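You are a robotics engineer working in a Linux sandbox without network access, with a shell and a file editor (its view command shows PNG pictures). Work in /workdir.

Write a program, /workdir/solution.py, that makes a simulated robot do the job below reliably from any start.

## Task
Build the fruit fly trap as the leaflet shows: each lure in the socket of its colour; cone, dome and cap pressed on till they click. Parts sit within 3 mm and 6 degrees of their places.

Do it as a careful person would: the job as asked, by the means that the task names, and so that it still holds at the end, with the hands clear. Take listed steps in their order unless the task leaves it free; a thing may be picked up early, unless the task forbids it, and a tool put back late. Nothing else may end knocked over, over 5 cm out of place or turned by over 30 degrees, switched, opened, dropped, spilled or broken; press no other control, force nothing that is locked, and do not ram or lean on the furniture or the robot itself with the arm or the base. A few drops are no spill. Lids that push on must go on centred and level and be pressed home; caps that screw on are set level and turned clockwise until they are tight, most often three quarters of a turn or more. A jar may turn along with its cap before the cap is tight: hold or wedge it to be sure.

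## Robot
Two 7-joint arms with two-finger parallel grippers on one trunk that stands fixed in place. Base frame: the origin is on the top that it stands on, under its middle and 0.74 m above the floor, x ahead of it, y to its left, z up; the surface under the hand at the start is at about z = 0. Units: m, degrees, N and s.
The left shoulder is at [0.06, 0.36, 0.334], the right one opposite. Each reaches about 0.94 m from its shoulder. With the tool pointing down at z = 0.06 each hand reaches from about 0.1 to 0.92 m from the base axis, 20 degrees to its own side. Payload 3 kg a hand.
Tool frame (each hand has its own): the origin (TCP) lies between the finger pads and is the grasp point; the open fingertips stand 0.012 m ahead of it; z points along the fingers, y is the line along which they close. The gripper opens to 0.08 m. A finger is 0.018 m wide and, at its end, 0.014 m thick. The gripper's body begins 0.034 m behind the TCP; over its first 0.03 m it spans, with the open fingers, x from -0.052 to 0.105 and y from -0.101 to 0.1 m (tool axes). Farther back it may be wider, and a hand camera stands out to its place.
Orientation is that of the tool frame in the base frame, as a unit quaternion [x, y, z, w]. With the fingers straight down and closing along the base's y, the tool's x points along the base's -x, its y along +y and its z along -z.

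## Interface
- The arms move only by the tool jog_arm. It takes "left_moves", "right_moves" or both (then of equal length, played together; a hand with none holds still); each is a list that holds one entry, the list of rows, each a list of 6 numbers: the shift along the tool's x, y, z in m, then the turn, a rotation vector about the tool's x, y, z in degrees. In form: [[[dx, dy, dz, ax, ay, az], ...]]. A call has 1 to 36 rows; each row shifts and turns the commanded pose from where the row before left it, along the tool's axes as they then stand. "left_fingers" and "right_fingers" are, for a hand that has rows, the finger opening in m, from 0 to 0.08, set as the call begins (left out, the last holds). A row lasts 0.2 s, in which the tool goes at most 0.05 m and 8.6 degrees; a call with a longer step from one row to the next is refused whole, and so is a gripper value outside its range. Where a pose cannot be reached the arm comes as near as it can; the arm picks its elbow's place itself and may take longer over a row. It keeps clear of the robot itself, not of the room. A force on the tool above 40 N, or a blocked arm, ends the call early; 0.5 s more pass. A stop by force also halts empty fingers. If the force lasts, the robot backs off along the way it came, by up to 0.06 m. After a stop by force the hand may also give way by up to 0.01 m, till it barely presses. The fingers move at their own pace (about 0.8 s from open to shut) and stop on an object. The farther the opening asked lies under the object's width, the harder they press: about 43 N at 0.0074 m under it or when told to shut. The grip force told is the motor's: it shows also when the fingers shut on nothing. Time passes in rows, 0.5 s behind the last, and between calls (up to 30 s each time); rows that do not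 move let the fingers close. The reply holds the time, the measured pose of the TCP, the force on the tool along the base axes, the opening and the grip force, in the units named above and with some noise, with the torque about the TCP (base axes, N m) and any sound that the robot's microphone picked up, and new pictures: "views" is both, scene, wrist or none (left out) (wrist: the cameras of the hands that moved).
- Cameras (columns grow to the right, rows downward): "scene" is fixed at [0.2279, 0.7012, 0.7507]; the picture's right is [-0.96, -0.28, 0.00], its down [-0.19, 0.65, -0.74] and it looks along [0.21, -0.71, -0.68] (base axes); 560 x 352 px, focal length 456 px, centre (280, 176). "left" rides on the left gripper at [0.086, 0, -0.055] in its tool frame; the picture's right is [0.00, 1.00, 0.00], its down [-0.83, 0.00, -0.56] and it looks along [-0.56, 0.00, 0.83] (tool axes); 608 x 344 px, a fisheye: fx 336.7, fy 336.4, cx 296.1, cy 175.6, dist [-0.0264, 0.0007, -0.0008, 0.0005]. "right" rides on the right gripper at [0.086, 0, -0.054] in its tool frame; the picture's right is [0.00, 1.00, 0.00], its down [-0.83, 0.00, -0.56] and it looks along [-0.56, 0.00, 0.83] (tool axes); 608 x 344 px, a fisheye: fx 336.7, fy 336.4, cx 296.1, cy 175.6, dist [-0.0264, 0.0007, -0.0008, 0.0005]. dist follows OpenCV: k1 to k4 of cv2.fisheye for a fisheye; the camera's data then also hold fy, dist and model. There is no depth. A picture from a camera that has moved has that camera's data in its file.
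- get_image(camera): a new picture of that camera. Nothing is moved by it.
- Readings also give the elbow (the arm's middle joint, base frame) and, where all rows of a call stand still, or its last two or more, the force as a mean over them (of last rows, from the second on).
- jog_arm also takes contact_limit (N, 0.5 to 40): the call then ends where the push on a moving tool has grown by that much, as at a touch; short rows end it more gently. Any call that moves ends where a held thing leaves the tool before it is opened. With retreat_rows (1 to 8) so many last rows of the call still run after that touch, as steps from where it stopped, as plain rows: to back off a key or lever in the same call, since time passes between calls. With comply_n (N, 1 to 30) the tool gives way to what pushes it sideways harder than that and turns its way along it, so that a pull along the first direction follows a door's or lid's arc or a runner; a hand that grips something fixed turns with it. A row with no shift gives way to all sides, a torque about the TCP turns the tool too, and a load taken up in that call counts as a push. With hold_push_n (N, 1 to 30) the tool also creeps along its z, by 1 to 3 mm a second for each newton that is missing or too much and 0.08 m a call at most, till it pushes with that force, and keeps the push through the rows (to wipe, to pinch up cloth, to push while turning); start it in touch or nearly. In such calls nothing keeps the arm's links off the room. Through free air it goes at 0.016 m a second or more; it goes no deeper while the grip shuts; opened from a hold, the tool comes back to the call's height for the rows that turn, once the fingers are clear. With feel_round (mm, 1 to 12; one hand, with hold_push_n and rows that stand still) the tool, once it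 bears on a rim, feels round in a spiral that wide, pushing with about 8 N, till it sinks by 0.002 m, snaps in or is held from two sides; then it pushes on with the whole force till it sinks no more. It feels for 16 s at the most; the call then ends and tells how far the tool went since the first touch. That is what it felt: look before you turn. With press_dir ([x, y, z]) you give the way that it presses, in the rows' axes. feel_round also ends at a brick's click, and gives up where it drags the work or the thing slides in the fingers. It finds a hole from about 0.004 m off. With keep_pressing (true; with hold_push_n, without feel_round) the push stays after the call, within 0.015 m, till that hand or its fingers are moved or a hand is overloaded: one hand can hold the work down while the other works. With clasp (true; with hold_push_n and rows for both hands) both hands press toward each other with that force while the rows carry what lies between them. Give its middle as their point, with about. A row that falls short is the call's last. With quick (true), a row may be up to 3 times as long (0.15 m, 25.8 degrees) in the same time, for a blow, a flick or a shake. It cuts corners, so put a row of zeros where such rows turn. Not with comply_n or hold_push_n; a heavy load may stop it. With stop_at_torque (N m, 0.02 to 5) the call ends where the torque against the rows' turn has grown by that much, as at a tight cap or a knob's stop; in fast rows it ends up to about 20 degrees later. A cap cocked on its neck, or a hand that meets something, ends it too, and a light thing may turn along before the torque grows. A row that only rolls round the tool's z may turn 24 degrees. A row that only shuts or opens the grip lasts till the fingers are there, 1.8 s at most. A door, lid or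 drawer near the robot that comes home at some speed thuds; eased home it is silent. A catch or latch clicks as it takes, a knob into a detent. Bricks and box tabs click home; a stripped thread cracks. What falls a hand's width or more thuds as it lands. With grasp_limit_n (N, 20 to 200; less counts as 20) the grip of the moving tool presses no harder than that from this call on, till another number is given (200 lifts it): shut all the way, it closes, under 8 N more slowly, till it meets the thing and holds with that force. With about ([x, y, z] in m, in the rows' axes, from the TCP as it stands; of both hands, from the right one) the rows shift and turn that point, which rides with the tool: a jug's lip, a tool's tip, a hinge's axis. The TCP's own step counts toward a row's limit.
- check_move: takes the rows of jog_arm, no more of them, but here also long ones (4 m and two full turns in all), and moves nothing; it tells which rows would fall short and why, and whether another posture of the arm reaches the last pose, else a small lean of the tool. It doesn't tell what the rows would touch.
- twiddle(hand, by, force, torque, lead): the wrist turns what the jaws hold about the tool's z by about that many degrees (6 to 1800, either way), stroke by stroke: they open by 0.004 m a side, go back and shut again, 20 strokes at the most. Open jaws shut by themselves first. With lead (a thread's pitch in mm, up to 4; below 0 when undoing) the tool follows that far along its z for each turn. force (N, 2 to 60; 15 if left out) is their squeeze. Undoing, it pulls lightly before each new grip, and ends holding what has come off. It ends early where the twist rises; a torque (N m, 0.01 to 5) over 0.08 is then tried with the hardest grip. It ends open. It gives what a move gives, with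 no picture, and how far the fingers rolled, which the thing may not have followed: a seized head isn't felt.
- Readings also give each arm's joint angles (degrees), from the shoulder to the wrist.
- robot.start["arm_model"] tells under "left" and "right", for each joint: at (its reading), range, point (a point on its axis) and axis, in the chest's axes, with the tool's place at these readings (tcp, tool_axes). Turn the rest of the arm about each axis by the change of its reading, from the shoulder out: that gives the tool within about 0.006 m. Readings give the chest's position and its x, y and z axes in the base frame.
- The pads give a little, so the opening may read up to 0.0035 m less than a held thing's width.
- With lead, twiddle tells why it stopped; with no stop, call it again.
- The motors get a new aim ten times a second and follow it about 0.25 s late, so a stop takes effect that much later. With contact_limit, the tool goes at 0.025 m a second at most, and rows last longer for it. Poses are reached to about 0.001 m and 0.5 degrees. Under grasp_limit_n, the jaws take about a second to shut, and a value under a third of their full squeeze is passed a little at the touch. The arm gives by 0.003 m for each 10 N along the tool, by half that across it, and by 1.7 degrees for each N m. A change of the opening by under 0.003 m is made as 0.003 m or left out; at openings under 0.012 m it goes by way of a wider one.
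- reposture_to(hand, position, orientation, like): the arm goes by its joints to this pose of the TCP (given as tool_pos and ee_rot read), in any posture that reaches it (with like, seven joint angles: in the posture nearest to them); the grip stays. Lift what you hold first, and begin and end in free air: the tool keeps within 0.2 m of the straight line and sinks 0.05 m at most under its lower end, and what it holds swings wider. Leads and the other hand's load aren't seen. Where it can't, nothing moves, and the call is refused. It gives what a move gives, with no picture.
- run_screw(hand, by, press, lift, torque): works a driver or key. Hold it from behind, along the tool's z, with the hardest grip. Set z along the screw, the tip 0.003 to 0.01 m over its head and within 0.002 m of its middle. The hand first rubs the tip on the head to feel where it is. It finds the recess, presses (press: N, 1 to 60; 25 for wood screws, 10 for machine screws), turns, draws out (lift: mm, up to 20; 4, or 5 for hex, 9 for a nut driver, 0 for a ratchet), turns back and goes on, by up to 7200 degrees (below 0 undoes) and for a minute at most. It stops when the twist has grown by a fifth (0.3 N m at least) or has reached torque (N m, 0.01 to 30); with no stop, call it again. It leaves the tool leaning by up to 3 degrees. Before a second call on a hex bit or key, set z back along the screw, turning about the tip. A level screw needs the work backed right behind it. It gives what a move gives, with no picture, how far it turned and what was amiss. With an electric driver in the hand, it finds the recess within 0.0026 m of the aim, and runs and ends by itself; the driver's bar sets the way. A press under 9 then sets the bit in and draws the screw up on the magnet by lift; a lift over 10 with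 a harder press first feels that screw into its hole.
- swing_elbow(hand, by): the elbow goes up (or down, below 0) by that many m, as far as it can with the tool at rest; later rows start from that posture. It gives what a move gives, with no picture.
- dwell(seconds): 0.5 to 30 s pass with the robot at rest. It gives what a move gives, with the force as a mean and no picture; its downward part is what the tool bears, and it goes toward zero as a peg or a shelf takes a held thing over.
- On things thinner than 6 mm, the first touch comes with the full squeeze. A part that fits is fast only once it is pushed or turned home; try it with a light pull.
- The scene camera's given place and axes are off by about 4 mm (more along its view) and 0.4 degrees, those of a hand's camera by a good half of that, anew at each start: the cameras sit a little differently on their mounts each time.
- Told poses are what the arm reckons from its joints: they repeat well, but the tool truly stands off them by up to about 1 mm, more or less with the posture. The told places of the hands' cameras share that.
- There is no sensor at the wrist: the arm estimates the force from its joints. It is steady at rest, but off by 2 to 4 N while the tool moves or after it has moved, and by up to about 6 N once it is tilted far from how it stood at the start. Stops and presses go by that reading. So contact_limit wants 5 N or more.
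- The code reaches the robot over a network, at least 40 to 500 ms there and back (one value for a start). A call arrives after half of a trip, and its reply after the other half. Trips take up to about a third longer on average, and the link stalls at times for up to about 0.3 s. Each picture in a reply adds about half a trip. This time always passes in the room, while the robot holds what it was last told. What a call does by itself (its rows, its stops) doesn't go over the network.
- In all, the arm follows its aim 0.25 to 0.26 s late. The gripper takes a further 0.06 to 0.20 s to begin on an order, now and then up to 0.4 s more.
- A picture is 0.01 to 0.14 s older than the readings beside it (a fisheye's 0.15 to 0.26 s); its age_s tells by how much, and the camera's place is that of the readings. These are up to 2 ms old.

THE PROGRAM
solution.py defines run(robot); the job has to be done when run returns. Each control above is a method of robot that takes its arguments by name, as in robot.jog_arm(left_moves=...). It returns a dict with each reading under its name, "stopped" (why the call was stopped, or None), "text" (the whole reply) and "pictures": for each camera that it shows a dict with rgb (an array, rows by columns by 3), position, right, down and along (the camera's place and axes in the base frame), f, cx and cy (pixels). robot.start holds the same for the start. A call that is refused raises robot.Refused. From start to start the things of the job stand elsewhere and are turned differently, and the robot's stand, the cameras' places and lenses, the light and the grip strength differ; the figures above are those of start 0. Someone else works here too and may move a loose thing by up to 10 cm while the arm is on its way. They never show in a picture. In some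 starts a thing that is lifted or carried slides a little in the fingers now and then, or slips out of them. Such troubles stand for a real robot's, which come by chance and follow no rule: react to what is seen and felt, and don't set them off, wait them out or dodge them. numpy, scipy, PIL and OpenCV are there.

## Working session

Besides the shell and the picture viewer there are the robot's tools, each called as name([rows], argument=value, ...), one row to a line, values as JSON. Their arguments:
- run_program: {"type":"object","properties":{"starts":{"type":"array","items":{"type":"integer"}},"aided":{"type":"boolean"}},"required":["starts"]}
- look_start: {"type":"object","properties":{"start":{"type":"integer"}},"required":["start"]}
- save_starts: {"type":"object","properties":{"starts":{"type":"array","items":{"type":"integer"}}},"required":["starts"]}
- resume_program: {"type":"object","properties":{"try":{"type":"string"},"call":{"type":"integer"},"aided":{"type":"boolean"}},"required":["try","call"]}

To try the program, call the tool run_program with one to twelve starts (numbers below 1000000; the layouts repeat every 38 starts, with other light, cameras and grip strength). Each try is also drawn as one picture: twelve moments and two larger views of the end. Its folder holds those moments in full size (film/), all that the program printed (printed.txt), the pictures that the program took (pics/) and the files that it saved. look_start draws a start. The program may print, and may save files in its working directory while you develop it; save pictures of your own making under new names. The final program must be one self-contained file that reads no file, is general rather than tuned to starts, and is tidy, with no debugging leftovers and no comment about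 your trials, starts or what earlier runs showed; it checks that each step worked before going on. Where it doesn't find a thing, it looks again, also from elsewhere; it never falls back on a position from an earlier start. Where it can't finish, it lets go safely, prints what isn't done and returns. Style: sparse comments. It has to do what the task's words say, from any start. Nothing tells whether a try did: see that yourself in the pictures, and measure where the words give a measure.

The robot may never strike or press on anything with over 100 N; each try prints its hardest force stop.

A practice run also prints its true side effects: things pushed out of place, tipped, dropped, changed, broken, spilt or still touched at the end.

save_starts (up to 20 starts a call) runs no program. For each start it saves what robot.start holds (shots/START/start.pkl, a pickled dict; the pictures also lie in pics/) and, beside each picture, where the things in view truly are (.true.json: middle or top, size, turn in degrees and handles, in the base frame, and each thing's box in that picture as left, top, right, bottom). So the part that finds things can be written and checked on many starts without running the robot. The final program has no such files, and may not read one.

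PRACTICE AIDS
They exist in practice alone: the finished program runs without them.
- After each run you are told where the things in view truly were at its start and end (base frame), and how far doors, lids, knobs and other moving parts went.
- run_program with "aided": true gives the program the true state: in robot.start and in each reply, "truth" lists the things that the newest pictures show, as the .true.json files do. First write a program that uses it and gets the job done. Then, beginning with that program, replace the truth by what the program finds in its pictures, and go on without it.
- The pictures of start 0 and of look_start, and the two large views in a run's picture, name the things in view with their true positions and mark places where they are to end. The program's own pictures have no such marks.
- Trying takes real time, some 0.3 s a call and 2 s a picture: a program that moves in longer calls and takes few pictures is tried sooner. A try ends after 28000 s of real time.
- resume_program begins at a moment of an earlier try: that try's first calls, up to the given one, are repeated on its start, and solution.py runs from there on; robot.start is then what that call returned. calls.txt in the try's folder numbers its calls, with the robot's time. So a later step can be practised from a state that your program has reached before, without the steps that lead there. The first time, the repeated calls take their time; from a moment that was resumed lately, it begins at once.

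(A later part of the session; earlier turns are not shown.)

```bash
cd /workdir && cat src/d_tgrasp.py src/e_view.py
```

```text
# ---------------------------------------------------------------- choosing grasps

# Where on its axis a part is held: as a rule, and when it stands on its head.
HOLD = {CONE: (.0135, .004), DOME: (.099, .094), CAGE: (.048, .008), WICK: (.053, .008), CAP: (.027, .015),
        **{lure: (.055, .008) for lure in LURES}}
# Other places by which a part may be drawn out of a tight spot.
WAIST = {CONE: (.004, .011), DOME: (.099, .104), CAGE: (.048, .024, .008), WICK: (.054, .03, .006), CAP: (.027, .008),
         **{lure: (.057, .034, .02, .005) for lure in LURES}}
# The leans at which a part may be let go on the table, with what each costs.
SET_DOWN = {name: [(0, 0)] + [(lean, 30 + lean / 9) for lean in LEANS[name][1:]] for name in HOLD}
SET_DOWN[DOME] += [(12, 5), (24, 10)]  # squat parts right themselves
SET_DOWN[CAP] += [(12, 5), (24, 10), (36, 14)]
SET_DOWN[CONE] += [(12, 5), (24, 10), (36, 14), (44, 18)]
FREE_AREA = (.24, .61, -.38, .39)
SPINS = np.arange(0, 360, 15.0)
PITCHES = np.arange(-168, 181, 12.0)
HOVER, LIFT, STEEPEST = 0.07, 0.06, 74
PICK_MARGIN, RELEASE_MARGIN, TIGHT_MARGIN = 0.022, 0.012, 0.005  # how much wider than the part the fingers open
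EASY, RELAY = 7.0, 7.0


@dataclass
class Grip:
    held: Pose  # in the tool's frame
    width: float
    doubt: float = 0.0  # what a makeshift grip costs; the part may swing in it as the fingers shut

    def tool_at(self, pose, spin):
        R = frame_about(pose.axis) @ turn(UP, spin) @ frame_about(self.held.axis).T
        return pose.foot - R @ self.held.foot, R

    def tool_near(self, pose, R):
        """The tool pose that puts the part at the pose with the least turn from R."""
        axis = R @ self.held.axis
        R = turn(unit(np.cross(axis, pose.axis)), angle_between(axis, pose.axis)) @ R
        return pose.foot - R @ self.held.foot, R


@dataclass
class Reach:
    """A way for a hand to take a part from a pose, or to leave it there."""
    cost: float = np.inf
    hand: str = None
    grip: Grip = None
    opening: float = None
    pose: Pose = None
    R: np.ndarray = None
    behind: np.ndarray = None  # the posture drawn back along the fingers
    above: np.ndarray = None  # the posture straight above

    def tool(self):
        return self.grip.tool_near(self.pose, self.R)


def cheapest(ways):
    return min(ways, key=lambda way: way.cost, default=Reach())


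def tip_depth(tilt):
    return .012 * np.cos(np.radians(tilt)) + .009 * np.abs(np.sin(np.radians(tilt)))


def clears_hand(name, held):
    return (ring_distance(HAND_BODY[:, :3], held, BULK[name]) - HAND_BODY[:, 3]).min() > .002


def grips(name, pose, pitches):
    """Grips across the part, with the fingers at these angles to its axis."""
    lean, found = lean_of(pose), []
    place = HOLD[name][int(lean > 135)]
    width = 2 * np.interp(place + np.linspace(-.009, .006, 6), *OUTLINE[name].T[::-1]).max()
    for pitch in pitches:
        tilt = abs(lean - abs(pitch))
        height = place + tip_depth(min(abs(pitch), STEEPEST)) - .012
        axis = hand_down(0, pitch).T @ UP
        aside = max(0, tip_depth(tilt) + .0012 - pose.at(height)[2]) if 45 < lean < 135 else 0
        held = Pose(aside * unit(UP - axis * axis[2]) - height * axis, axis)
        if tilt < STEEPEST and clears_hand(name, held):
            found.append(Grip(held, width))
    return found


def end_grips(name):
    length = BULK[name][-1][3]
    return [Grip(Pose(np.array([aside, -end * length / 2, ahead]), np.array([0, end, 0])), length, 1 + 500 * abs(aside))
            for end, ahead, aside in product((1.0, -1.0), (0, .006, .0095), (0, -.006, .006)) if name != DOME]


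def spare_grips(name, skews):
    """Grips that serve to shift a part: anywhere along it, askew or with the very fingertips."""
    found = []
    for skew, pitch, place, ahead in product(skews, np.arange(-162, 181, 18), WAIST[name], (0, .0065, .0105)):
        axis = turn(UP, skew) @ hand_down(0, pitch).T @ UP
        held = Pose(ahead * UP - place * axis, axis)
        x, y, z = skin(name, held).T
        between = y[(np.abs(x) < .01) & (z < .013)]
        if len(between) and z.min() < .005 and np.ptp(between) < .07 and clears_hand(name, held):
            held.foot[1] -= (between.min() + between.max()) / 2
            found.append(Grip(held, round(np.ptp(between), 3), 1 + abs(skew) / 10 + 200 * ahead))
    return found


def swung(pose, p, R):
    """The part once the fingers at p, R have shut on it and turned it into line."""
    skew = 90 - angle_between(pose.axis, R[:, 1])
    spin = turn(unit(np.cross(R[:, 1], pose.axis)), skew * (abs(skew) < 70))
    return replace(pose, foot=p + spin @ (pose.foot - p), axis=spin @ pose.axis)


def reaches(hand, obstacles, choices, poses, rise, margin, tilt_scale=45, near=None):
    """For each grip, the best way to have the part at one of the poses."""
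    options = [(i, pose, p, R) for i, grip in enumerate(choices) for pose in poses
               for p, R in zip(*grip.tool_at(pose, SPINS if len(poses) == 1 else np.array([0, 180])))
               if angle_between(R[:, 2], -UP) < STEEPEST + 1]
    best = [Reach()] * len(choices)
    if not options:
        return best
    index, _, p, R = (np.array(column) for column in zip(*options))
    opening = np.minimum(.08, [choices[i].width + margin for i in index])
    lowest = p[:, 2] - np.abs(R[:, 2]) @ [.009, .01, .012] - np.abs(R[:, 2, 1]) * opening / 2
    tilt = angle_between(R[..., 2], -UP)
    cost = np.where(lowest > (0 if len(poses) == 1 else -.005), (tilt / tilt_scale) ** 2, np.inf)
    failures = sum((norm(p - bad_p) < .03) & (norm((R - bad_R).reshape(-1, 9)) < .6)
                   for bad_p, bad_R in obstacles.shunned)
    cost += np.where(failures > 1, np.inf, 8 * failures)
    for width in set(opening):
        rows = np.flatnonzero((opening == width) & np.isfinite(cost))
        if len(rows):
            back = -R[rows, :, 2]
            gaps = [obstacles.hand_gap(p[rows] + shift, R[rows], width)
                    for shift in (0, .02 * back, .045 * back, HOVER * back, .03 * UP, rise * UP)]
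            cost[rows] += gap_cost(np.min(gaps, 0), .002 if margin > TIGHT_MARGIN else -.002, .014)
    rows = np.flatnonzero(np.isfinite(cost))
    if len(rows):
        near = None if near is None else np.tile(near, (len(rows), 1))
        chain, strain = posture_along(hand, obstacles, p[rows], R[rows], [-HOVER * R[rows, :, 2], rise * UP], near)
        for row, total, behind, above in zip(rows, cost[rows] + strain, *chain[1:]):
            i, pose = options[row][:2]
            if total < best[i].cost:
                best[i] = Reach(total, hand, choices[i], opening[row], pose, R[row], behind, above)
    return best


def takes(obstacles, choices, pose, margin=PICK_MARGIN):
    return [take for hand in HANDS for take in reaches(hand, obstacles[hand], choices, [pose], LIFT, margin)
            if take.hand]


def table_poses(name, spot, lean):
    return [resting(name, spot, lean, heading) for heading in (SPINS if lean % 180 else [0])]


def free_spots(obstacles, name, taken=()):
    """Places on the table where the part can be left, with what each costs."""
    points = grid(FREE_AREA, .02, .02)
    room = obstacles.distance(points.reshape(-1, 1, 3), 0).reshape(points.shape[:2]) - OUTLINE[name][:, 0].max()
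    merit = np.minimum(room, .14) - .1 * np.abs(points[..., 0] - .38) - .03 * np.abs(points[..., 1]) + .03
    for spot in taken:
        merit[norm((points - spot)[..., :2]) < .07] *= .1
    spots = peaks(points, merit * (room > .03), .09, 0, 9)
    return [(spot, 100 * (merit.max() - merit[(points == spot).all(-1)][0])) for spot in spots]


def plan_move(name, pose, seat, rise, obstacles):
    """How to take the part, and where on the table to leave it first if it cannot go straight to its seat."""
    def best_pair(starts, poses, *limits):
        pairs = []
        for hand in HANDS:
            own = [take for take in starts if take.hand == hand]
            pairs += zip(own, reaches(hand, obstacles[hand], [take.grip for take in own], poses, *limits))
        return min(((a.cost + b.cost, a, b) for a, b in pairs), key=lambda move: move[0], default=(np.inf, None, None))

    ends = [pose, flipped(name, pose)] if name == WICK and lean_of(pose) > 45 else [pose]
    for pitches, enough in (([0], EASY / 2), (PITCHES, EASY)):
        starts = [take for end in ends for take in takes(obstacles, grips(name, end, pitches), end)]
        seeing = [take for take in starts if take.grip.held.axis[0] > -.45]  # else the camera misses the seat
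        total, take, _ = best_pair(seeing, [seat], rise, RELEASE_MARGIN, 14)
        if total < enough:
            return total, take, None
    best = total, take, None
    for spot, _ in free_spots(obstacles[HANDS[0]], name) if starts else []:
        upright = resting(name, spot)
        again = takes(obstacles, grips(name, upright, [0, -12, 12]), upright)
        onward = best_pair(again, [seat], rise, RELEASE_MARGIN, 14)[0] + RELAY + 3 * norm(spot - pose.foot)
        for lean, penalty in SET_DOWN[name]:
            if onward + penalty < best[0] and (lean == 0 or lean < lean_of(pose) - 35):
                total, take, leave = best_pair(starts, table_poses(name, spot, lean), LIFT, RELEASE_MARGIN)
                best = min(best, (total + onward + penalty, take, leave), key=lambda move: move[0])
    return best


def plan_leave(name, grip, hand, obstacles, taken, near=None):
    """Where and how the hand can leave the part, away from the places taken."""
    best, spots = Reach(), free_spots(obstacles, name, taken)
    for lean, penalty in sorted(SET_DOWN[name], key=lambda option: option[1]):
        for spot, crowding in spots:
            if penalty + crowding < best.cost:
                way, = reaches(hand, obstacles, [grip], table_poses(name, spot, lean), LIFT, PICK_MARGIN, near=near)
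                best = cheapest([best, replace(way, cost=way.cost + penalty + crowding)])
    return best


def plan_shift(name, pose, obstacles):
    """Any grasp that gets the part away from where it is to a free spot."""
    for skews in ([0], [-25, 25], [-50, 50]):
        choices = spare_grips(name, skews) + end_grips(name) * (0 in skews)
        for margin in (PICK_MARGIN, RELEASE_MARGIN, TIGHT_MARGIN):
            for take in sorted(takes(obstacles, choices, pose, margin), key=lambda way: way.cost + way.grip.doubt)[:4]:
                if plan_leave(name, take.grip, take.hand, obstacles[take.hand], [pose.foot]).hand:
                    return take
    return Reach()


# ---------------------------------------------------------------- pictures

WOOD = np.array([130.0, 90.0, 60.0])
# Red and blue (as shares, less the green share) and log brightness against the table: mean, spread.
SHADES = {
    "wood": ((.137, -.102, -.1), (.024, .022, .6)),
    "yellow": ((.16, -.31, -.2), (.05, .06, .7)),
    "black": ((.04, -.025, -1.0), (.025, .025, .4)),
    "pale": ((.046, -.038, .4), (.026, .024, .4)),
    "green": ((-.18, -.2, -.5), (.07, .06, .8)),
    "pink": ((.22, .015, 0), (.035, .03, .6)),
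    "red": ((.48, -.058, -.5), (.09, .035, .6)),
    "blue": ((-.07, .18, -.45), (.04, .06, .6)),
}
MAP_STEPS = 2048
NEUTRAL = ("black", "dark", "pale", "other")
IN_SHADOW = {"black": "dark", "red": "reddish"}  # wider colours, for following a contour
CORNERS = np.array([(x, y, z) for x in (-1, 0, 1) for y in np.linspace(-1, 1, 5) for z in (-1, 0, 1)])


def shades(rgb):
    total = rgb.sum(-1) + 12
    return np.stack([(rgb[..., 0] - rgb[..., 1]) / total, (rgb[..., 2] - rgb[..., 1]) / total,
                     np.log(total / (WOOD.sum() + 12))], -1)


def balanced(rgb):
    """The picture scaled so that the table has its standard colour."""
    pixels = rgb[::4, ::4].reshape(-1, 3)
    tint = shades(pixels)[:, :2]
    centre = np.array(SHADES["wood"][0][:2])
    for reach in (.06, .04, .025, .025):
        wood = norm(tint - centre) < reach
        if wood.mean() < .02:
            return rgb
        centre = np.median(tint[wood], 0)
    return rgb * (WOOD / np.median(pixels[wood], 0)).astype(np.float32)


def colour_maps(rgb):
    """How much each pixel is of each colour, and the channels in which the bowl's rings stand out."""
    shade = shades(rgb).astype(np.float32)
    likeness = {colour: (1 + (((shade - np.float32(mean)) / np.float32(spread)) ** 2).sum(-1) / 6) ** -4.5
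                for colour, (mean, spread) in SHADES.items()}
    total = sum(likeness.values()) + 3e-4
    maps = {colour: like / total for colour, like in likeness.items()}
    dark = -1.5 - 2 * shade[..., 2]
    maps["black"] = np.maximum(maps["black"], np.clip(dark - 2, 0, 1) - maps["yellow"])
    red, green, blue = cv2.split(rgb)
    grey = np.clip(1.5 - 5 * (red - blue) / (red + blue + 6), 0, 1)  # wood keeps its hue in shadow
    return {**maps, "other": 1 - maps["wood"], "light": shade[..., 2], "tone": np.log(rgb + 40),
            "dark": np.maximum(np.clip(dark, 0, 1) - maps["yellow"], maps["black"]) * (1 + .7 * grey),
            "hollow": -shade[..., 2], "reddish": maps["red"] + maps["pink"],
            RIM: (green - .42 * red - .58 * blue) / 6,
            BOWL: (green - blue) / 40, RED: (red - green) / 55, BLUE: (blue - red) / 45, WHITE: blue / 80}


def box_points(centre, half, R):
    return centre + (CORNERS * half) @ R.T


def part_points(name, pose):
    """Convex clouds that together wrap a part."""
    ring = CIRCLE @ frame_about(pose.axis).T
    return [np.vstack([pose.at(bottom) + outer * ring, pose.at(top) + outer * ring])
            for _, outer, bottom, top in BULK[name]]


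def finger_points(p, R, opening):
    tip = [(x, y, z) for x in (-.0095, .0095) for y in (-.0005, .016) for z in (.0125, -.007)]
    stem = [(x, y, z) for x in (-.011, .011) for y, z in ((.008, -.006), (.016, -.002), (.029, -.024), (.008, -.04),
                                                          (.029, -.04))]
    return [p + ((np.array(cloud) + [0, opening / 2, 0]) * [1, side, 1]) @ R.T
            for cloud in (tip, stem) for side in (-1, 1)]


def sample(image, uv, order):
    places = uv.reshape(-1, uv.shape[-2], 2).astype(np.float32)
    values = cv2.remap(image, places, None, order, borderMode=cv2.BORDER_REPLICATE)
    return values.reshape(uv.shape[:-1] + image.shape[2:])


class View:
    """One picture from a hand's camera, sorted into colours."""

    def __init__(self, picture, mount, spheres, fingers):
        axes = np.column_stack([picture[key] for key in ("right", "down", "along")])
        self.told = np.array(picture["position"]), Rotation.from_matrix(axes).as_matrix()
        self.mount = mount
        self.remount()
        self.focal, self.centre = np.array([picture["f"], picture["fy"]]), np.array([picture["cx"], picture["cy"]])
        self.lens = np.r_[picture["dist"][::-1], 1]
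        rgb = balanced(cv2.GaussianBlur(picture["rgb"].astype(np.float32), (0, 0), .7))
        self.size = np.array(rgb.shape[1::-1])
        self.maps = {key: (np.clip(image, -15, 15) * MAP_STEPS).astype(np.int16)
                     for key, image in colour_maps(rgb).items()}
        self.depth = np.full(rgb.shape[:2], 9, np.float32)
        self.draw(fingers)
        self.depth[self.depth < 8] = 0
        centres, radii = spheres
        across = [CIRCLE @ frame_about(ray).T for ray in unit(centres - self.p)]
        self.draw([c + (r + .008) * ring for c, r, ring in zip(centres, radii, across)]
                  + [box_points(centre, half + .006, R) for centre, half, R in FIXED_BOXES])
        self.robot_depth = self.depth.copy()

    def remount(self):
        p, R = self.told
        self.p, self.R = p + R @ self.mount[:3], R @ Rotation.from_rotvec(self.mount[3:]).as_matrix()

    def project(self, X):
        c = (X - self.p) @ self.R
        side = np.maximum(np.hypot(c[..., 0], c[..., 1]), 1e-9)
        angle = np.minimum(np.arctan2(side, c[..., 2]), 1.6)
        radius = angle * np.polyval(self.lens, angle ** 2)
        return c[..., :2] * (radius / side)[..., None] * self.focal + self.centre

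    def draw(self, clouds):
        for cloud in clouds:
            if ((cloud - self.p) @ self.R[:, 2]).min() < .01:
                continue
            hull = cv2.convexHull(self.project(cloud).round().astype(np.int32))
            layer = cv2.fillConvexPoly(np.full_like(self.depth, 9), hull, float(norm(cloud.mean(0) - self.p)))
            np.minimum(self.depth, layer, out=self.depth)

    def shade(self, clouds):
        """Marks what these things, and the robot, hide."""
        self.remount()
        self.depth = self.robot_depth.copy()
        self.draw(clouds)

    def read(self, key, uv):
        return sample(self.maps[key], uv, cv2.INTER_LINEAR) / MAP_STEPS

    def find(self, X, colour):
        """Pixels of the points X, and whether the picture can tell their colour."""
        uv = self.project(X)
        distance = norm(X - self.p)
        clear = sample(self.depth, uv, cv2.INTER_NEAREST) > (8 if colour in NEUTRAL else distance - .01)
        return uv, clear & (distance < .8) & ((uv > 1) & (uv < self.size - 2)).all(-1)


def vote(views, colour, X):
    """Mean of a map at the points X over the views that show them."""
    total, count = np.zeros(X.shape[:-1]), 0.3
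    for view in views:
        uv, clear = view.find(X, colour)
        total += clear * view.read(colour, uv)
        count = count + clear
    return total / count
```

```bash
cd /workdir && cat src/f_fit.py src/g_arms.py
```

```text
# ---------------------------------------------------------------- fitting parts to pictures

SOCKET_RING = (.01015, .0232)
BOWL_RIM = (.0608, .0467)
CONE_MOUTH = 0.0157
MOUNT_PLAY = np.array([.0015, .0015, .002, .003, .003, .003])
# The twists (shift, turn), each one spread long, by which a fit may move a part.
ON_TABLE = np.diag([.01, .01, 0, 0, 0, .2])
JUST_GRASPED = np.diag([.002, .002, 0, .02, .02, .02])
IN_SEAT = np.diag([.0007, .0007, .005, 0, 0, 0])
ANYWHERE = np.diag([.005, .005, .005, .1, .1, .1])


def silhouette(name, pose, eye):
    """Points on the part's outer contour as seen from the eye, and the way out of it at each."""
    frame, outline = frame_about(pose.axis), OUTLINE[name]
    c = frame.T @ (eye - pose.foot)
    off_axis = max(np.hypot(c[0], c[1]), 1e-6)
    corners = np.vstack([outline[0] * [0, 1], outline, outline[-1] * [0, 1]])
    sides = np.diff(corners, axis=0)
    normals = unit(sides[:, ::-1] * [1, -1])
    gap = .0015 + outline[:, 0].max() / 25
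    around = np.linspace(-np.pi, np.pi, int(2 * np.pi * outline[:, 0].max() / gap), endpoint=False)
    bias = dot(normals, [0, c[2]] - corners[:-1])
    facing = normals[:, :1] * off_axis * np.cos(around) + bias[:, None] > 0
    rims, steps = np.nonzero(facing[:-1] != facing[1:])
    marks = [(*outline[i], around[j], 0, 0, 1, *(normals[i] + normals[i + 1]))
             for i, j in zip(rims, steps) if j % round(outline[:, 0].max() / outline[i, 0]) == 0]
    for i in range(1, len(outline)):
        if abs(bias[i]) < abs(normals[i, 0]) * off_axis:
            angle, count = np.arccos(-bias[i] / (normals[i, 0] * off_axis)), int(norm(sides[i]) / gap)
            marks += [(*(corners[i] + sides[i] * (k + .5) / count), sign * angle, *sides[i], 0, *normals[i])
                      for k in range(count) for sign in (-1, 1)]
    r, z, angle, along_r, along_z, along_rim, out_r, out_z = np.array(marks).T[..., None]
    angle = angle + np.arctan2(c[1], c[0])
    radial = np.hstack([np.cos(angle), np.sin(angle), 0 * angle])
    X = r * radial + z * UP
    ray = unit(X - c)
    out = unit(np.cross(ray, along_r * radial + along_z * UP + along_rim * np.cross(UP, radial)))
    out *= np.sign(dot(out, out_r * radial + out_z * UP))[:, None]
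    line = (X + .0004 * out)[:, None] + ray[:, None] * (np.linspace(-1, 1, 61) ** 3 * 2 * outline.max())[:, None]
    outer = (norm(line[..., :2]) > np.interp(line[..., 2], outline[:, 1], outline[:, 0], 0, 0)).all(1)
    return pose.foot + X[outer] @ frame.T, out[outer] @ frame.T


def ring_points(centre, axis, radius, eye):
    angle = np.linspace(0, 2 * np.pi, 30 + int(radius * 700), endpoint=False)
    radial = np.column_stack([np.cos(angle), np.sin(angle), 0 * angle]) @ frame_about(axis).T
    X = centre + radius * radial
    return X, unit(np.cross(X - eye, np.cross(axis, radial))) * np.sign(dot(eye - centre, axis))


def shifted(rows, by):
    return np.take(rows, np.clip(np.arange(rows.shape[1]) + by, 0, rows.shape[1] - 1), 1)


def search_lines(view, X, out, colour, reach, ring_width=None):
    """Looks across the contour (or ring) at each point: pixels to the match, whether it shows, whether found."""
    pixel = norm(X - view.p) / view.focal[0]
    steps = np.arange(-reach - 5, reach + 6)
    uv, clear = view.find(X[:, None] + (pixel[:, None] * steps)[..., None] * out[:, None],
                          colour if ring_width is None else None)
    value = view.read(IN_SHADOW.get(colour, colour), uv)
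    if ring_width is None:
        fall = sum(shifted(value, -k) - shifted(value, k) for k in (2, 3, 4)) / 3
        rgb = view.read("tone", uv)
        peak = norm(shifted(rgb, 1) - shifted(rgb, -1))
        strength = np.minimum(fall, 1)
    else:
        half = int(np.clip(np.median(ring_width / pixel) * .6 + 2, 2, 6))
        peak = gaussian_filter1d(value, half * .45, axis=1)
        strength = value - np.maximum(shifted(value, half), shifted(value, -half))
    usable = clear & shifted(clear, 2) & shifted(clear, -2) & (np.abs(steps) <= reach)
    merit = usable * (strength > .25) * np.sqrt(np.abs(strength)) * np.abs(peak) / (1 + (steps / reach) ** 2)
    rows, best = np.arange(len(X)), np.clip(merit.argmax(1), 1, len(steps) - 2)
    before, top, after = (peak[rows, best + k] for k in (-1, 0, 1))
    fine = np.clip((after - before) / (2 * np.maximum(2 * top - before - after, 1e-6)), -1, 1)
    return steps[best] + fine, usable[:, reach + 5], merit[rows, best] > 0


def match(view, name, pose, reach):
    """Model points, their normals, the pixels to their match, whether they have one, and how much they count."""
    def ring(centre, radius):
        return ring_points(centre, pose.axis, radius, view.p)

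    # Points, colour, a ring's width, and what a point counts when found, not found and hidden.
    features = [] if name == RIM else [(*silhouette(name, pose, view.p), COLOUR[name], None, (1, 1, .1))]
    if name == CONE and angle_between(unit(view.p - pose.foot), pose.axis) > 102:
        features.append((*ring(pose.foot, CONE_MOUTH), "hollow", None, (.5, .5, 0)))
    if name == BOWL and reach < 8:
        features += [(*ring(socket(pose, lure) + SOCKET_RING[1] * pose.axis, SOCKET_RING[0]), lure, .003, (1, 0, 0))
                     for lure in LURES]
    if name in (BOWL, TRAP) and reach < 8 or name == RIM:
        features.append((*ring(pose.at(BOWL_RIM[1]), BOWL_RIM[0]), BOWL if name == BOWL else RIM, .0025,
                         (1, 1, .1) if name == RIM else (1, 0, 0)))
    found = []
    for X, out, colour, ring_width, counts in features:
        offset, shows, hit = search_lines(view, X, out, colour, reach, ring_width)
        found.append((X, out, offset, shows & hit, np.select([shows & hit, shows], counts[:2], counts[2])))
    return [np.concatenate(column) for column in zip(*found)]


@dataclass
class Fit:
    pose: Pose
    score: float  # share of the visible contour that the pictures bear out


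def moved(pose, twist, pivot):
    R = Rotation.from_rotvec(twist[3:]).as_matrix()
    foot = pivot + twist[:3] + R @ (pose.foot - pivot)
    return Pose(foot, R @ pose.axis, pose.yaw + np.degrees(twist[5]), pose.propped)


def pull_on(view, name, pose, pivot, reach):
    """Weighted equations for a twist of the part and of the camera, and the quality of each match."""
    X, out, offset, hit, counts = match(view, name, pose, reach)
    scale = (view.focal[0] / norm(X - view.p))[:, None]
    part = np.hstack([out, np.cross(X - pivot, out)]) * scale
    camera = -np.hstack([out @ view.R, np.cross(X - view.p, out) @ view.R]) * scale
    weight = hit / (1 + (offset / (reach / 4)) ** 2) / 1.5
    return part * weight[:, None], camera * weight[:, None], offset * weight, np.column_stack(
        [hit / (1 + (offset / 2) ** 2), counts])


def refine(views, name, start, freedom=ON_TABLE, pivot=None, reaches=(14, 10, 7, 5, 4, 4)):
    """Moves the part until its contour lies on the edges in the pictures."""
    pivot = middle(name, start) if pivot is None else pivot
    pose, amount, quality = start, np.zeros(6), []
    for reach in reaches:
        J, _, miss, quality = map(np.concatenate, zip(*(pull_on(view, name, pose, pivot, reach) for view in views)))
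        J = J @ freedom.T
        amount += np.linalg.solve(J.T @ J + np.eye(6), J.T @ miss - amount)
        pose = moved(start, amount @ freedom, pivot)
    borne_out, points = quality.sum(0)
    return Fit(pose, borne_out / (points + 5))


def refine_held(view, name, pose, p, R):
    """Where the part is in the fingers at p, R: as it was grasped, slid along its axis or tipped as well."""
    closing, across = R[:, 1], np.cross(R[:, 1], pose.axis)
    best = Fit(pose, .25)
    for side, slide, tip, doubt in ((.0004, .0002, .03, 0), (.0004, .005, .03, .12), (.002, .005, .15, .22)):
        freedom = block_diag([side * across, .001 * closing, slide * pose.axis], [tip * closing, .01 * across, 0 * UP])
        fit = refine([view], name, pose, freedom, p, (30, 20, 14, 10, 7, 5, 4) if doubt else (8, 6, 4, 4))
        best = max(best, replace(fit, score=fit.score - doubt), key=lambda f: f.score)
    return best


def calibrate(views, parts, shade, rounds=4):
    """Finds how the cameras sit on their mounts, from several views of the same parts."""
    mounts = list({id(view.mount): view.mount for view in views}.values())
    spread = np.concatenate([np.diag(ON_TABLE)] * len(parts) + [MOUNT_PLAY] * len(mounts))
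    for reach in np.linspace(8, 4, rounds).astype(int):
        H, g = np.eye(len(spread)), -np.r_[np.zeros(6 * len(parts)), np.concatenate([m / MOUNT_PLAY for m in mounts])]
        for i, (name, pose) in enumerate(parts.items()):
            for view in shade(views, name):
                part, camera, miss, _ = pull_on(view, name, pose, middle(name, pose), reach)
                j = len(parts) + [mount is view.mount for mount in mounts].index(True)
                slots = np.r_[6 * i:6 * i + 6, 6 * j:6 * j + 6]
                J = np.hstack([part, camera]) * spread[slots]
                H[np.ix_(slots, slots)] += J.T @ J
                g[slots] += J.T @ miss
        steps = (np.linalg.solve(H, g) * spread).reshape(-1, 6)
        for (name, pose), step in zip(list(parts.items()), steps):
            parts[name] = moved(pose, step, middle(name, pose))
        for mount, step in zip(mounts, steps[len(parts):]):
            mount += step
    return parts


# ---------------------------------------------------------------- searching

TABLE = (-.12, .74, -.8, .84)
CAP_LOOP = np.array([.052, .055])  # where the cap's axis passes through its loop
LEAFLET_HALF_WIDTH, LEAFLET_LEAN, RACK_HEIGHT = .21, 35, .024


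def grid(area, step, height=0.0):
    x, y = np.meshgrid(np.arange(area[0], area[1], step), np.arange(area[2], area[3], step), indexing="ij")
    return np.stack([x, y, np.full_like(x, height)], -1)


def square(spot, reach):
    return spot[0] - reach, spot[0] + reach, spot[1] - reach, spot[1] + reach


def peaks(points, score, apart, least, most):
    found, score = [], score.copy()
    while len(found) < most and score.max() > least:
        found.append(points[np.unravel_index(score.argmax(), score.shape)])
        score[norm(points - found[-1]) < apart] = 0
    return found


def best_views(views, spot, most=5):
    showing = [view for view in views if view.find((spot + .02 * CIRCLE[::4])[None], None)[1].any()]
    return sorted(showing, key=lambda view: norm(view.p - spot))[:most]


def core_points(name, pose):
    outline = OUTLINE[name]
    heights = np.linspace(.1, .9, 4) * outline[-1, 1]
    ring = CIRCLE[::4] @ frame_about(pose.axis).T
    return np.vstack([pose.at(z) + .75 * np.interp(z, outline[:, 1], outline[:, 0]) * ring for z in heights])


def cover_colour(views, name, pose, shifts):
    """Shifts the pose to where the part covers most of its colour; returns how much that is."""
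    cover = vote(views, IN_SHADOW.get(COLOUR[name], COLOUR[name]), core_points(name, pose) + shifts[:, None]).mean(1)
    pose.foot += shifts[cover > cover.max() - .02].mean(0)
    return cover.max()


def bowl_turn(views, bowl):
    yaws = np.arange(0, 360, 5.0)
    rings = {lure: np.array([socket(replace(bowl, yaw=yaw), lure) for yaw in yaws])[:, None]
             + SOCKET_RING[0] * CIRCLE + SOCKET_RING[1] * UP for lure in LURES}
    return yaws[sum(vote(views, COLOUR[lure], rings[lure]).mean(1) for lure in LURES).argmax()]


def seek(views, name, area=TABLE, floor=0.0):
    """The best fit of the part anywhere in the area, in any way that it can rest on the table or the bowl's floor."""
    radius, height = OUTLINE[name].max(0)
    step = max(.004, radius / 5)
    points = grid(area, step, floor + min(radius, height / 2))
    votes = vote(views, COLOUR[name], points)
    ground = vote(views, COLOUR[BOWL] if floor else "wood", points)
    blobs = gaussian_filter(votes, .5 * radius / step) - gaussian_filter(votes, 2 * radius / step + 2)
    blobs *= np.minimum(1, gaussian_filter(ground, 2 * radius / step + 2) / .35) ** 2
    best = Fit(resting(name, (0, 0)), 0.0)
    for spot in peaks(points, blobs, 2 * radius + .02, max(.1, blobs.max() * .4), 4):
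        near, guesses = best_views(views, spot), []
        if len(near) < min(2, len(views)):
            continue
        shifts = grid(square((0, 0), .025 + height / (1 + len(near))), step * .8).reshape(-1, 3)
        for lean in LEANS[name]:
            for heading in np.arange(0, 360, 22.5) if lean % 180 else [0]:
                pose = replace(raised(resting(name, spot, lean, heading), floor), propped=floor > 0)
                guesses.append((cover_colour(near, name, pose, shifts) + (lean % 180 == 0), pose))
        for _, pose in sorted(guesses, key=lambda guess: -guess[0])[:8 if height > 2 * radius else None]:
            if name == BOWL:
                pose = refine(near, name, pose, reaches=(24, 16, 10, 8)).pose
                pose.yaw = bowl_turn(near, pose)
            fit = refine(near, name, pose)
            if name == CAP:
                ends = fit.pose.at(np.array([CAP_LOOP, height - CAP_LOOP])[..., None])
                at_loop, at_mouth = vote(near, "green", ends).mean(1)
                fit.score += .12 * (at_loop - at_mouth)
            best = max(best, fit, key=lambda f: f.score + .03 * f.pose.axis[2])
            if best.score > .8 and lean_of(best.pose) < 1:
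                return best
        if best.score > .75:
            break
    return best


def seek_propped(views, name, area):
    """The best fit of a part that rests on something else, at any height and lean."""
    radius, height = OUTLINE[name].max(0)
    step = max(.005, radius / 5)
    points = np.stack([grid(area, step, z) for z in np.arange(radius, .16 + height / 2, step)])
    blobs = gaussian_filter(vote(views, COLOUR[name], points), .7 * radius / step)
    offsets = np.linspace(-1, 1, 7) * (height / 5 + .004)
    shifts = np.stack(np.meshgrid(offsets, offsets, offsets), -1).reshape(-1, 3)
    axes = [turn(UP, 137.5 * i) @ [np.sqrt(1 - z * z), 0, z] for i, z in enumerate(np.linspace(1, -1, 90))]
    best = Fit(resting(name, (0, 0)), 0.0)
    for spot in peaks(points, blobs, radius + height / 2, max(.15, blobs.max() * .7), 2):
        near, guesses = best_views(views, spot), []
        for axis in axes if near else []:
            pose = Pose(spot - axis * height / 2, axis, propped=True)
            guesses.append((cover_colour(near, name, pose, shifts) + .03 * axis[2], pose))
        fits = [refine(near, name, pose, ANYWHERE, reaches=(20, 12, 7))
                for _, pose in sorted(guesses, key=lambda guess: -guess[0])[:12]]
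        for fit in sorted(fits, key=lambda f: -f.score)[:3]:
            for pose in (fit.pose, flipped(name, fit.pose)):
                best = max(best, refine(near, name, pose, ANYWHERE), key=lambda f: f.score)
    return best


def find_leaflet(views):
    """Boxes for the leaflet's stand, found by its pale foot edge and the bare table before and beside it."""
    step = .005
    points = grid(TABLE, step, .004)
    pale, wood = vote(views, "pale", points) ** 3, vote(views, "wood", points)
    offsets = grid(square((0, 0), .2501), step)
    best = (0.0, None, None)
    for heading in np.arange(-45, 46, 1.5):
        back, along, _ = np.moveaxis(offsets @ turn(UP, heading), -1, 0)
        width = np.abs(along) - LEAFLET_HALF_WIDTH
        strips = [(pale, (back > 0) & (back < .025) & (width < 0)), (wood, (back < 0) & (back > -.025) & (width < 0)),
                  (1 - pale, (back > 0) & (back < .015) & (width > 0) & (width < .025))]
        score = np.prod([cv2.filter2D(votes, -1, strip / strip.sum()) for votes, strip in strips], 0)
        spot = np.unravel_index(score.argmax(), score.shape)
        best = max(best, (score[spot], points[spot] * [1, 1, 0], heading), key=lambda b: b[0])
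    score, foot, heading = best
    if score < .1:
        return []
    flat = turn(UP, heading)
    face = flat @ turn([0, 1, 0], LEAFLET_LEAN)
    return [box(foot + face @ [.012, 0, .161], [.015, LEAFLET_HALF_WIDTH + .004, .166], face),
            box(foot + flat @ [.1, 0, 0], [.1, LEAFLET_HALF_WIDTH + .006, .004], flat),
            box(foot + flat @ [.15, 0, .045], [.05, LEAFLET_HALF_WIDTH + .004, .045], flat),
            box(foot + flat @ [.175, 0, .11], [.025, LEAFLET_HALF_WIDTH + .004, .11], flat)]


def find_racks(views, parts):
    """Boxes for the wooden blocks on the table: a dark hole in a top that is lighter than the table."""
    step = .003
    points = grid((.05, .7, -.7, .75), step, RACK_HEIGHT)
    light, wood = (vote(views, colour, points) for colour in ("light", "wood"))
    offsets = grid(square((0, 0), .0361), step)
    radius, forward = norm(offsets), np.abs(offsets[..., 0])
    hole, top, table = radius < .006, (radius > .0125) & (radius < .019), (forward > .027) & (radius < .036)
    hole, top, table, wooden = (cv2.filter2D(votes, -1, zone / zone.sum())
                                for votes, zone in ((light, hole), (light, top), (light, table), (wood, top)))
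    score = np.minimum((top - hole) / 3, top - table) * (wooden > .7)
    for name, pose in parts.items():
        score[norm((points - middle(name, pose))[..., :2]) < OUTLINE[name][:, 0].max() + .012] = 0
    return [box(spot * [1, 1, .5], half) for spot in peaks(points, score, .035, .1, 6)
            for half in ([.023, .026, RACK_HEIGHT / 2 + .002], [.013, .045, .002])]


# ---------------------------------------------------------------- the robot

FEET = np.array([(*SHOULDER[:2] * MIRROR[hand][:2], z, r) for hand in HANDS for z, r in ((.03, .074), (.1, .062))]
                + [(0, 0, z, .05) for z in (.03, .07)] + [(*POST.at(t), .02) for t in np.arange(0, .5, .025)])
GIVE = 0.0003  # m that the arm yields for each N along the tool


def other(hand):
    return HANDS[hand == "left"]


class Arms:
    """The robot's controls in terms of base-frame poses."""

    def __init__(self, robot):
        self.robot, self.reading = robot, robot.start
        self.mounts = {hand: np.zeros(6) for hand in HANDS}
        self.sounds, self.dropped = [], False

    def note(self, reading):
        self.reading = reading
        self.sounds += [line for line in reading["text"].splitlines() if line.startswith("heard")]
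        self.dropped |= "left the tool" in reading["text"]
        return bool(reading["stopped"]) or "out of reach" in reading["text"]

    def posture(self, hand):
        return np.radians(READING_SIGN * np.array(self.reading[hand + "_joint angles"]) + READING_ZERO)

    def pose(self, hand):
        R = Rotation.from_quat(self.reading[hand + "_ee_rot"]).as_matrix()
        return np.array(self.reading[hand + "_tool_pos"]), R

    def opening(self, hand):
        return self.reading[hand + "_grip_width"]

    def force(self, hand):
        return np.array(self.reading.get(hand + "_mean force", self.reading[hand + "_ft_force"]))

    def jog(self, hand, shift=np.zeros(3), R=None, step=.025, rest=0, fingers=None, **options):
        """Moves the tool straight by the shift while it turns to R; tells whether it was stopped early."""
        start = self.pose(hand)[1]
        twist = np.zeros(3) if R is None else Rotation.from_matrix(start.T @ R).as_rotvec()
        count = min(36 - rest, int(np.ceil(max(norm(shift) / step, np.degrees(norm(twist)) / 5))))
        rows = [np.r_[shift @ start @ Rotation.from_rotvec(twist * i / count).as_matrix(), np.degrees(twist)] / count
                for i in range(count)] + [np.zeros(6)] * max(rest, count == 0)
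        if fingers is not None:
            options[hand + "_fingers"] = float(np.clip(fingers, 0, .08))
        return self.note(self.robot.jog_arm(**{hand + "_moves": [np.array(rows).tolist()]}, **options))

    def move(self, hand, p, R=None, **options):
        return self.jog(hand, p - self.pose(hand)[0], R, **options)

    def can_reach(self, hand, *poses):
        """Whether the arm can go straight from pose to pose."""
        poses = [self.pose(hand), *poses]
        rows = [[*(p - start) @ axes, *Rotation.from_matrix(axes.T @ R).as_rotvec(degrees=True)]
                for (start, axes), (p, R) in zip(poses, poses[1:])]
        return "fall short" not in self.robot.check_move(**{hand + "_moves": [np.array(rows).tolist()]})["text"]

    def hop(self, hand, q, splits=2):
        """Goes to the posture by the joints, in shorter steps if need be; tells whether it got there."""
        (p,), (R,) = tool_pose(hand, q)
        try:
            return not self.note(self.robot.reposture_to(
                hand=hand, position=p.tolist(), orientation=Rotation.from_matrix(R).as_quat().tolist(),
                like=((np.degrees(q) - READING_ZERO) * READING_SIGN).tolist()))
        except self.robot.Refused:
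            steps = np.linspace(self.posture(hand), q, 4)[1:]
            return splits > 0 and all(self.hop(hand, step, splits - 1) for step in steps)

    def look(self, hand, **options):
        self.jog(hand, rest=2, views="wrist", **options)
        centres, radii = robot_spheres(other(hand), self.posture(other(hand)), .08)
        own = LINK_OF <= 4
        spheres = (np.vstack([centres, link_centres(hand, self.posture(hand))[0][own], FEET[:, :3]]),
                   np.r_[radii, LINK_BALLS[own, 3], FEET[:, 3]])
        return View(self.reading["pictures"][hand], self.mounts[hand], spheres,
                    finger_points(*self.pose(hand), self.opening(hand)))
```

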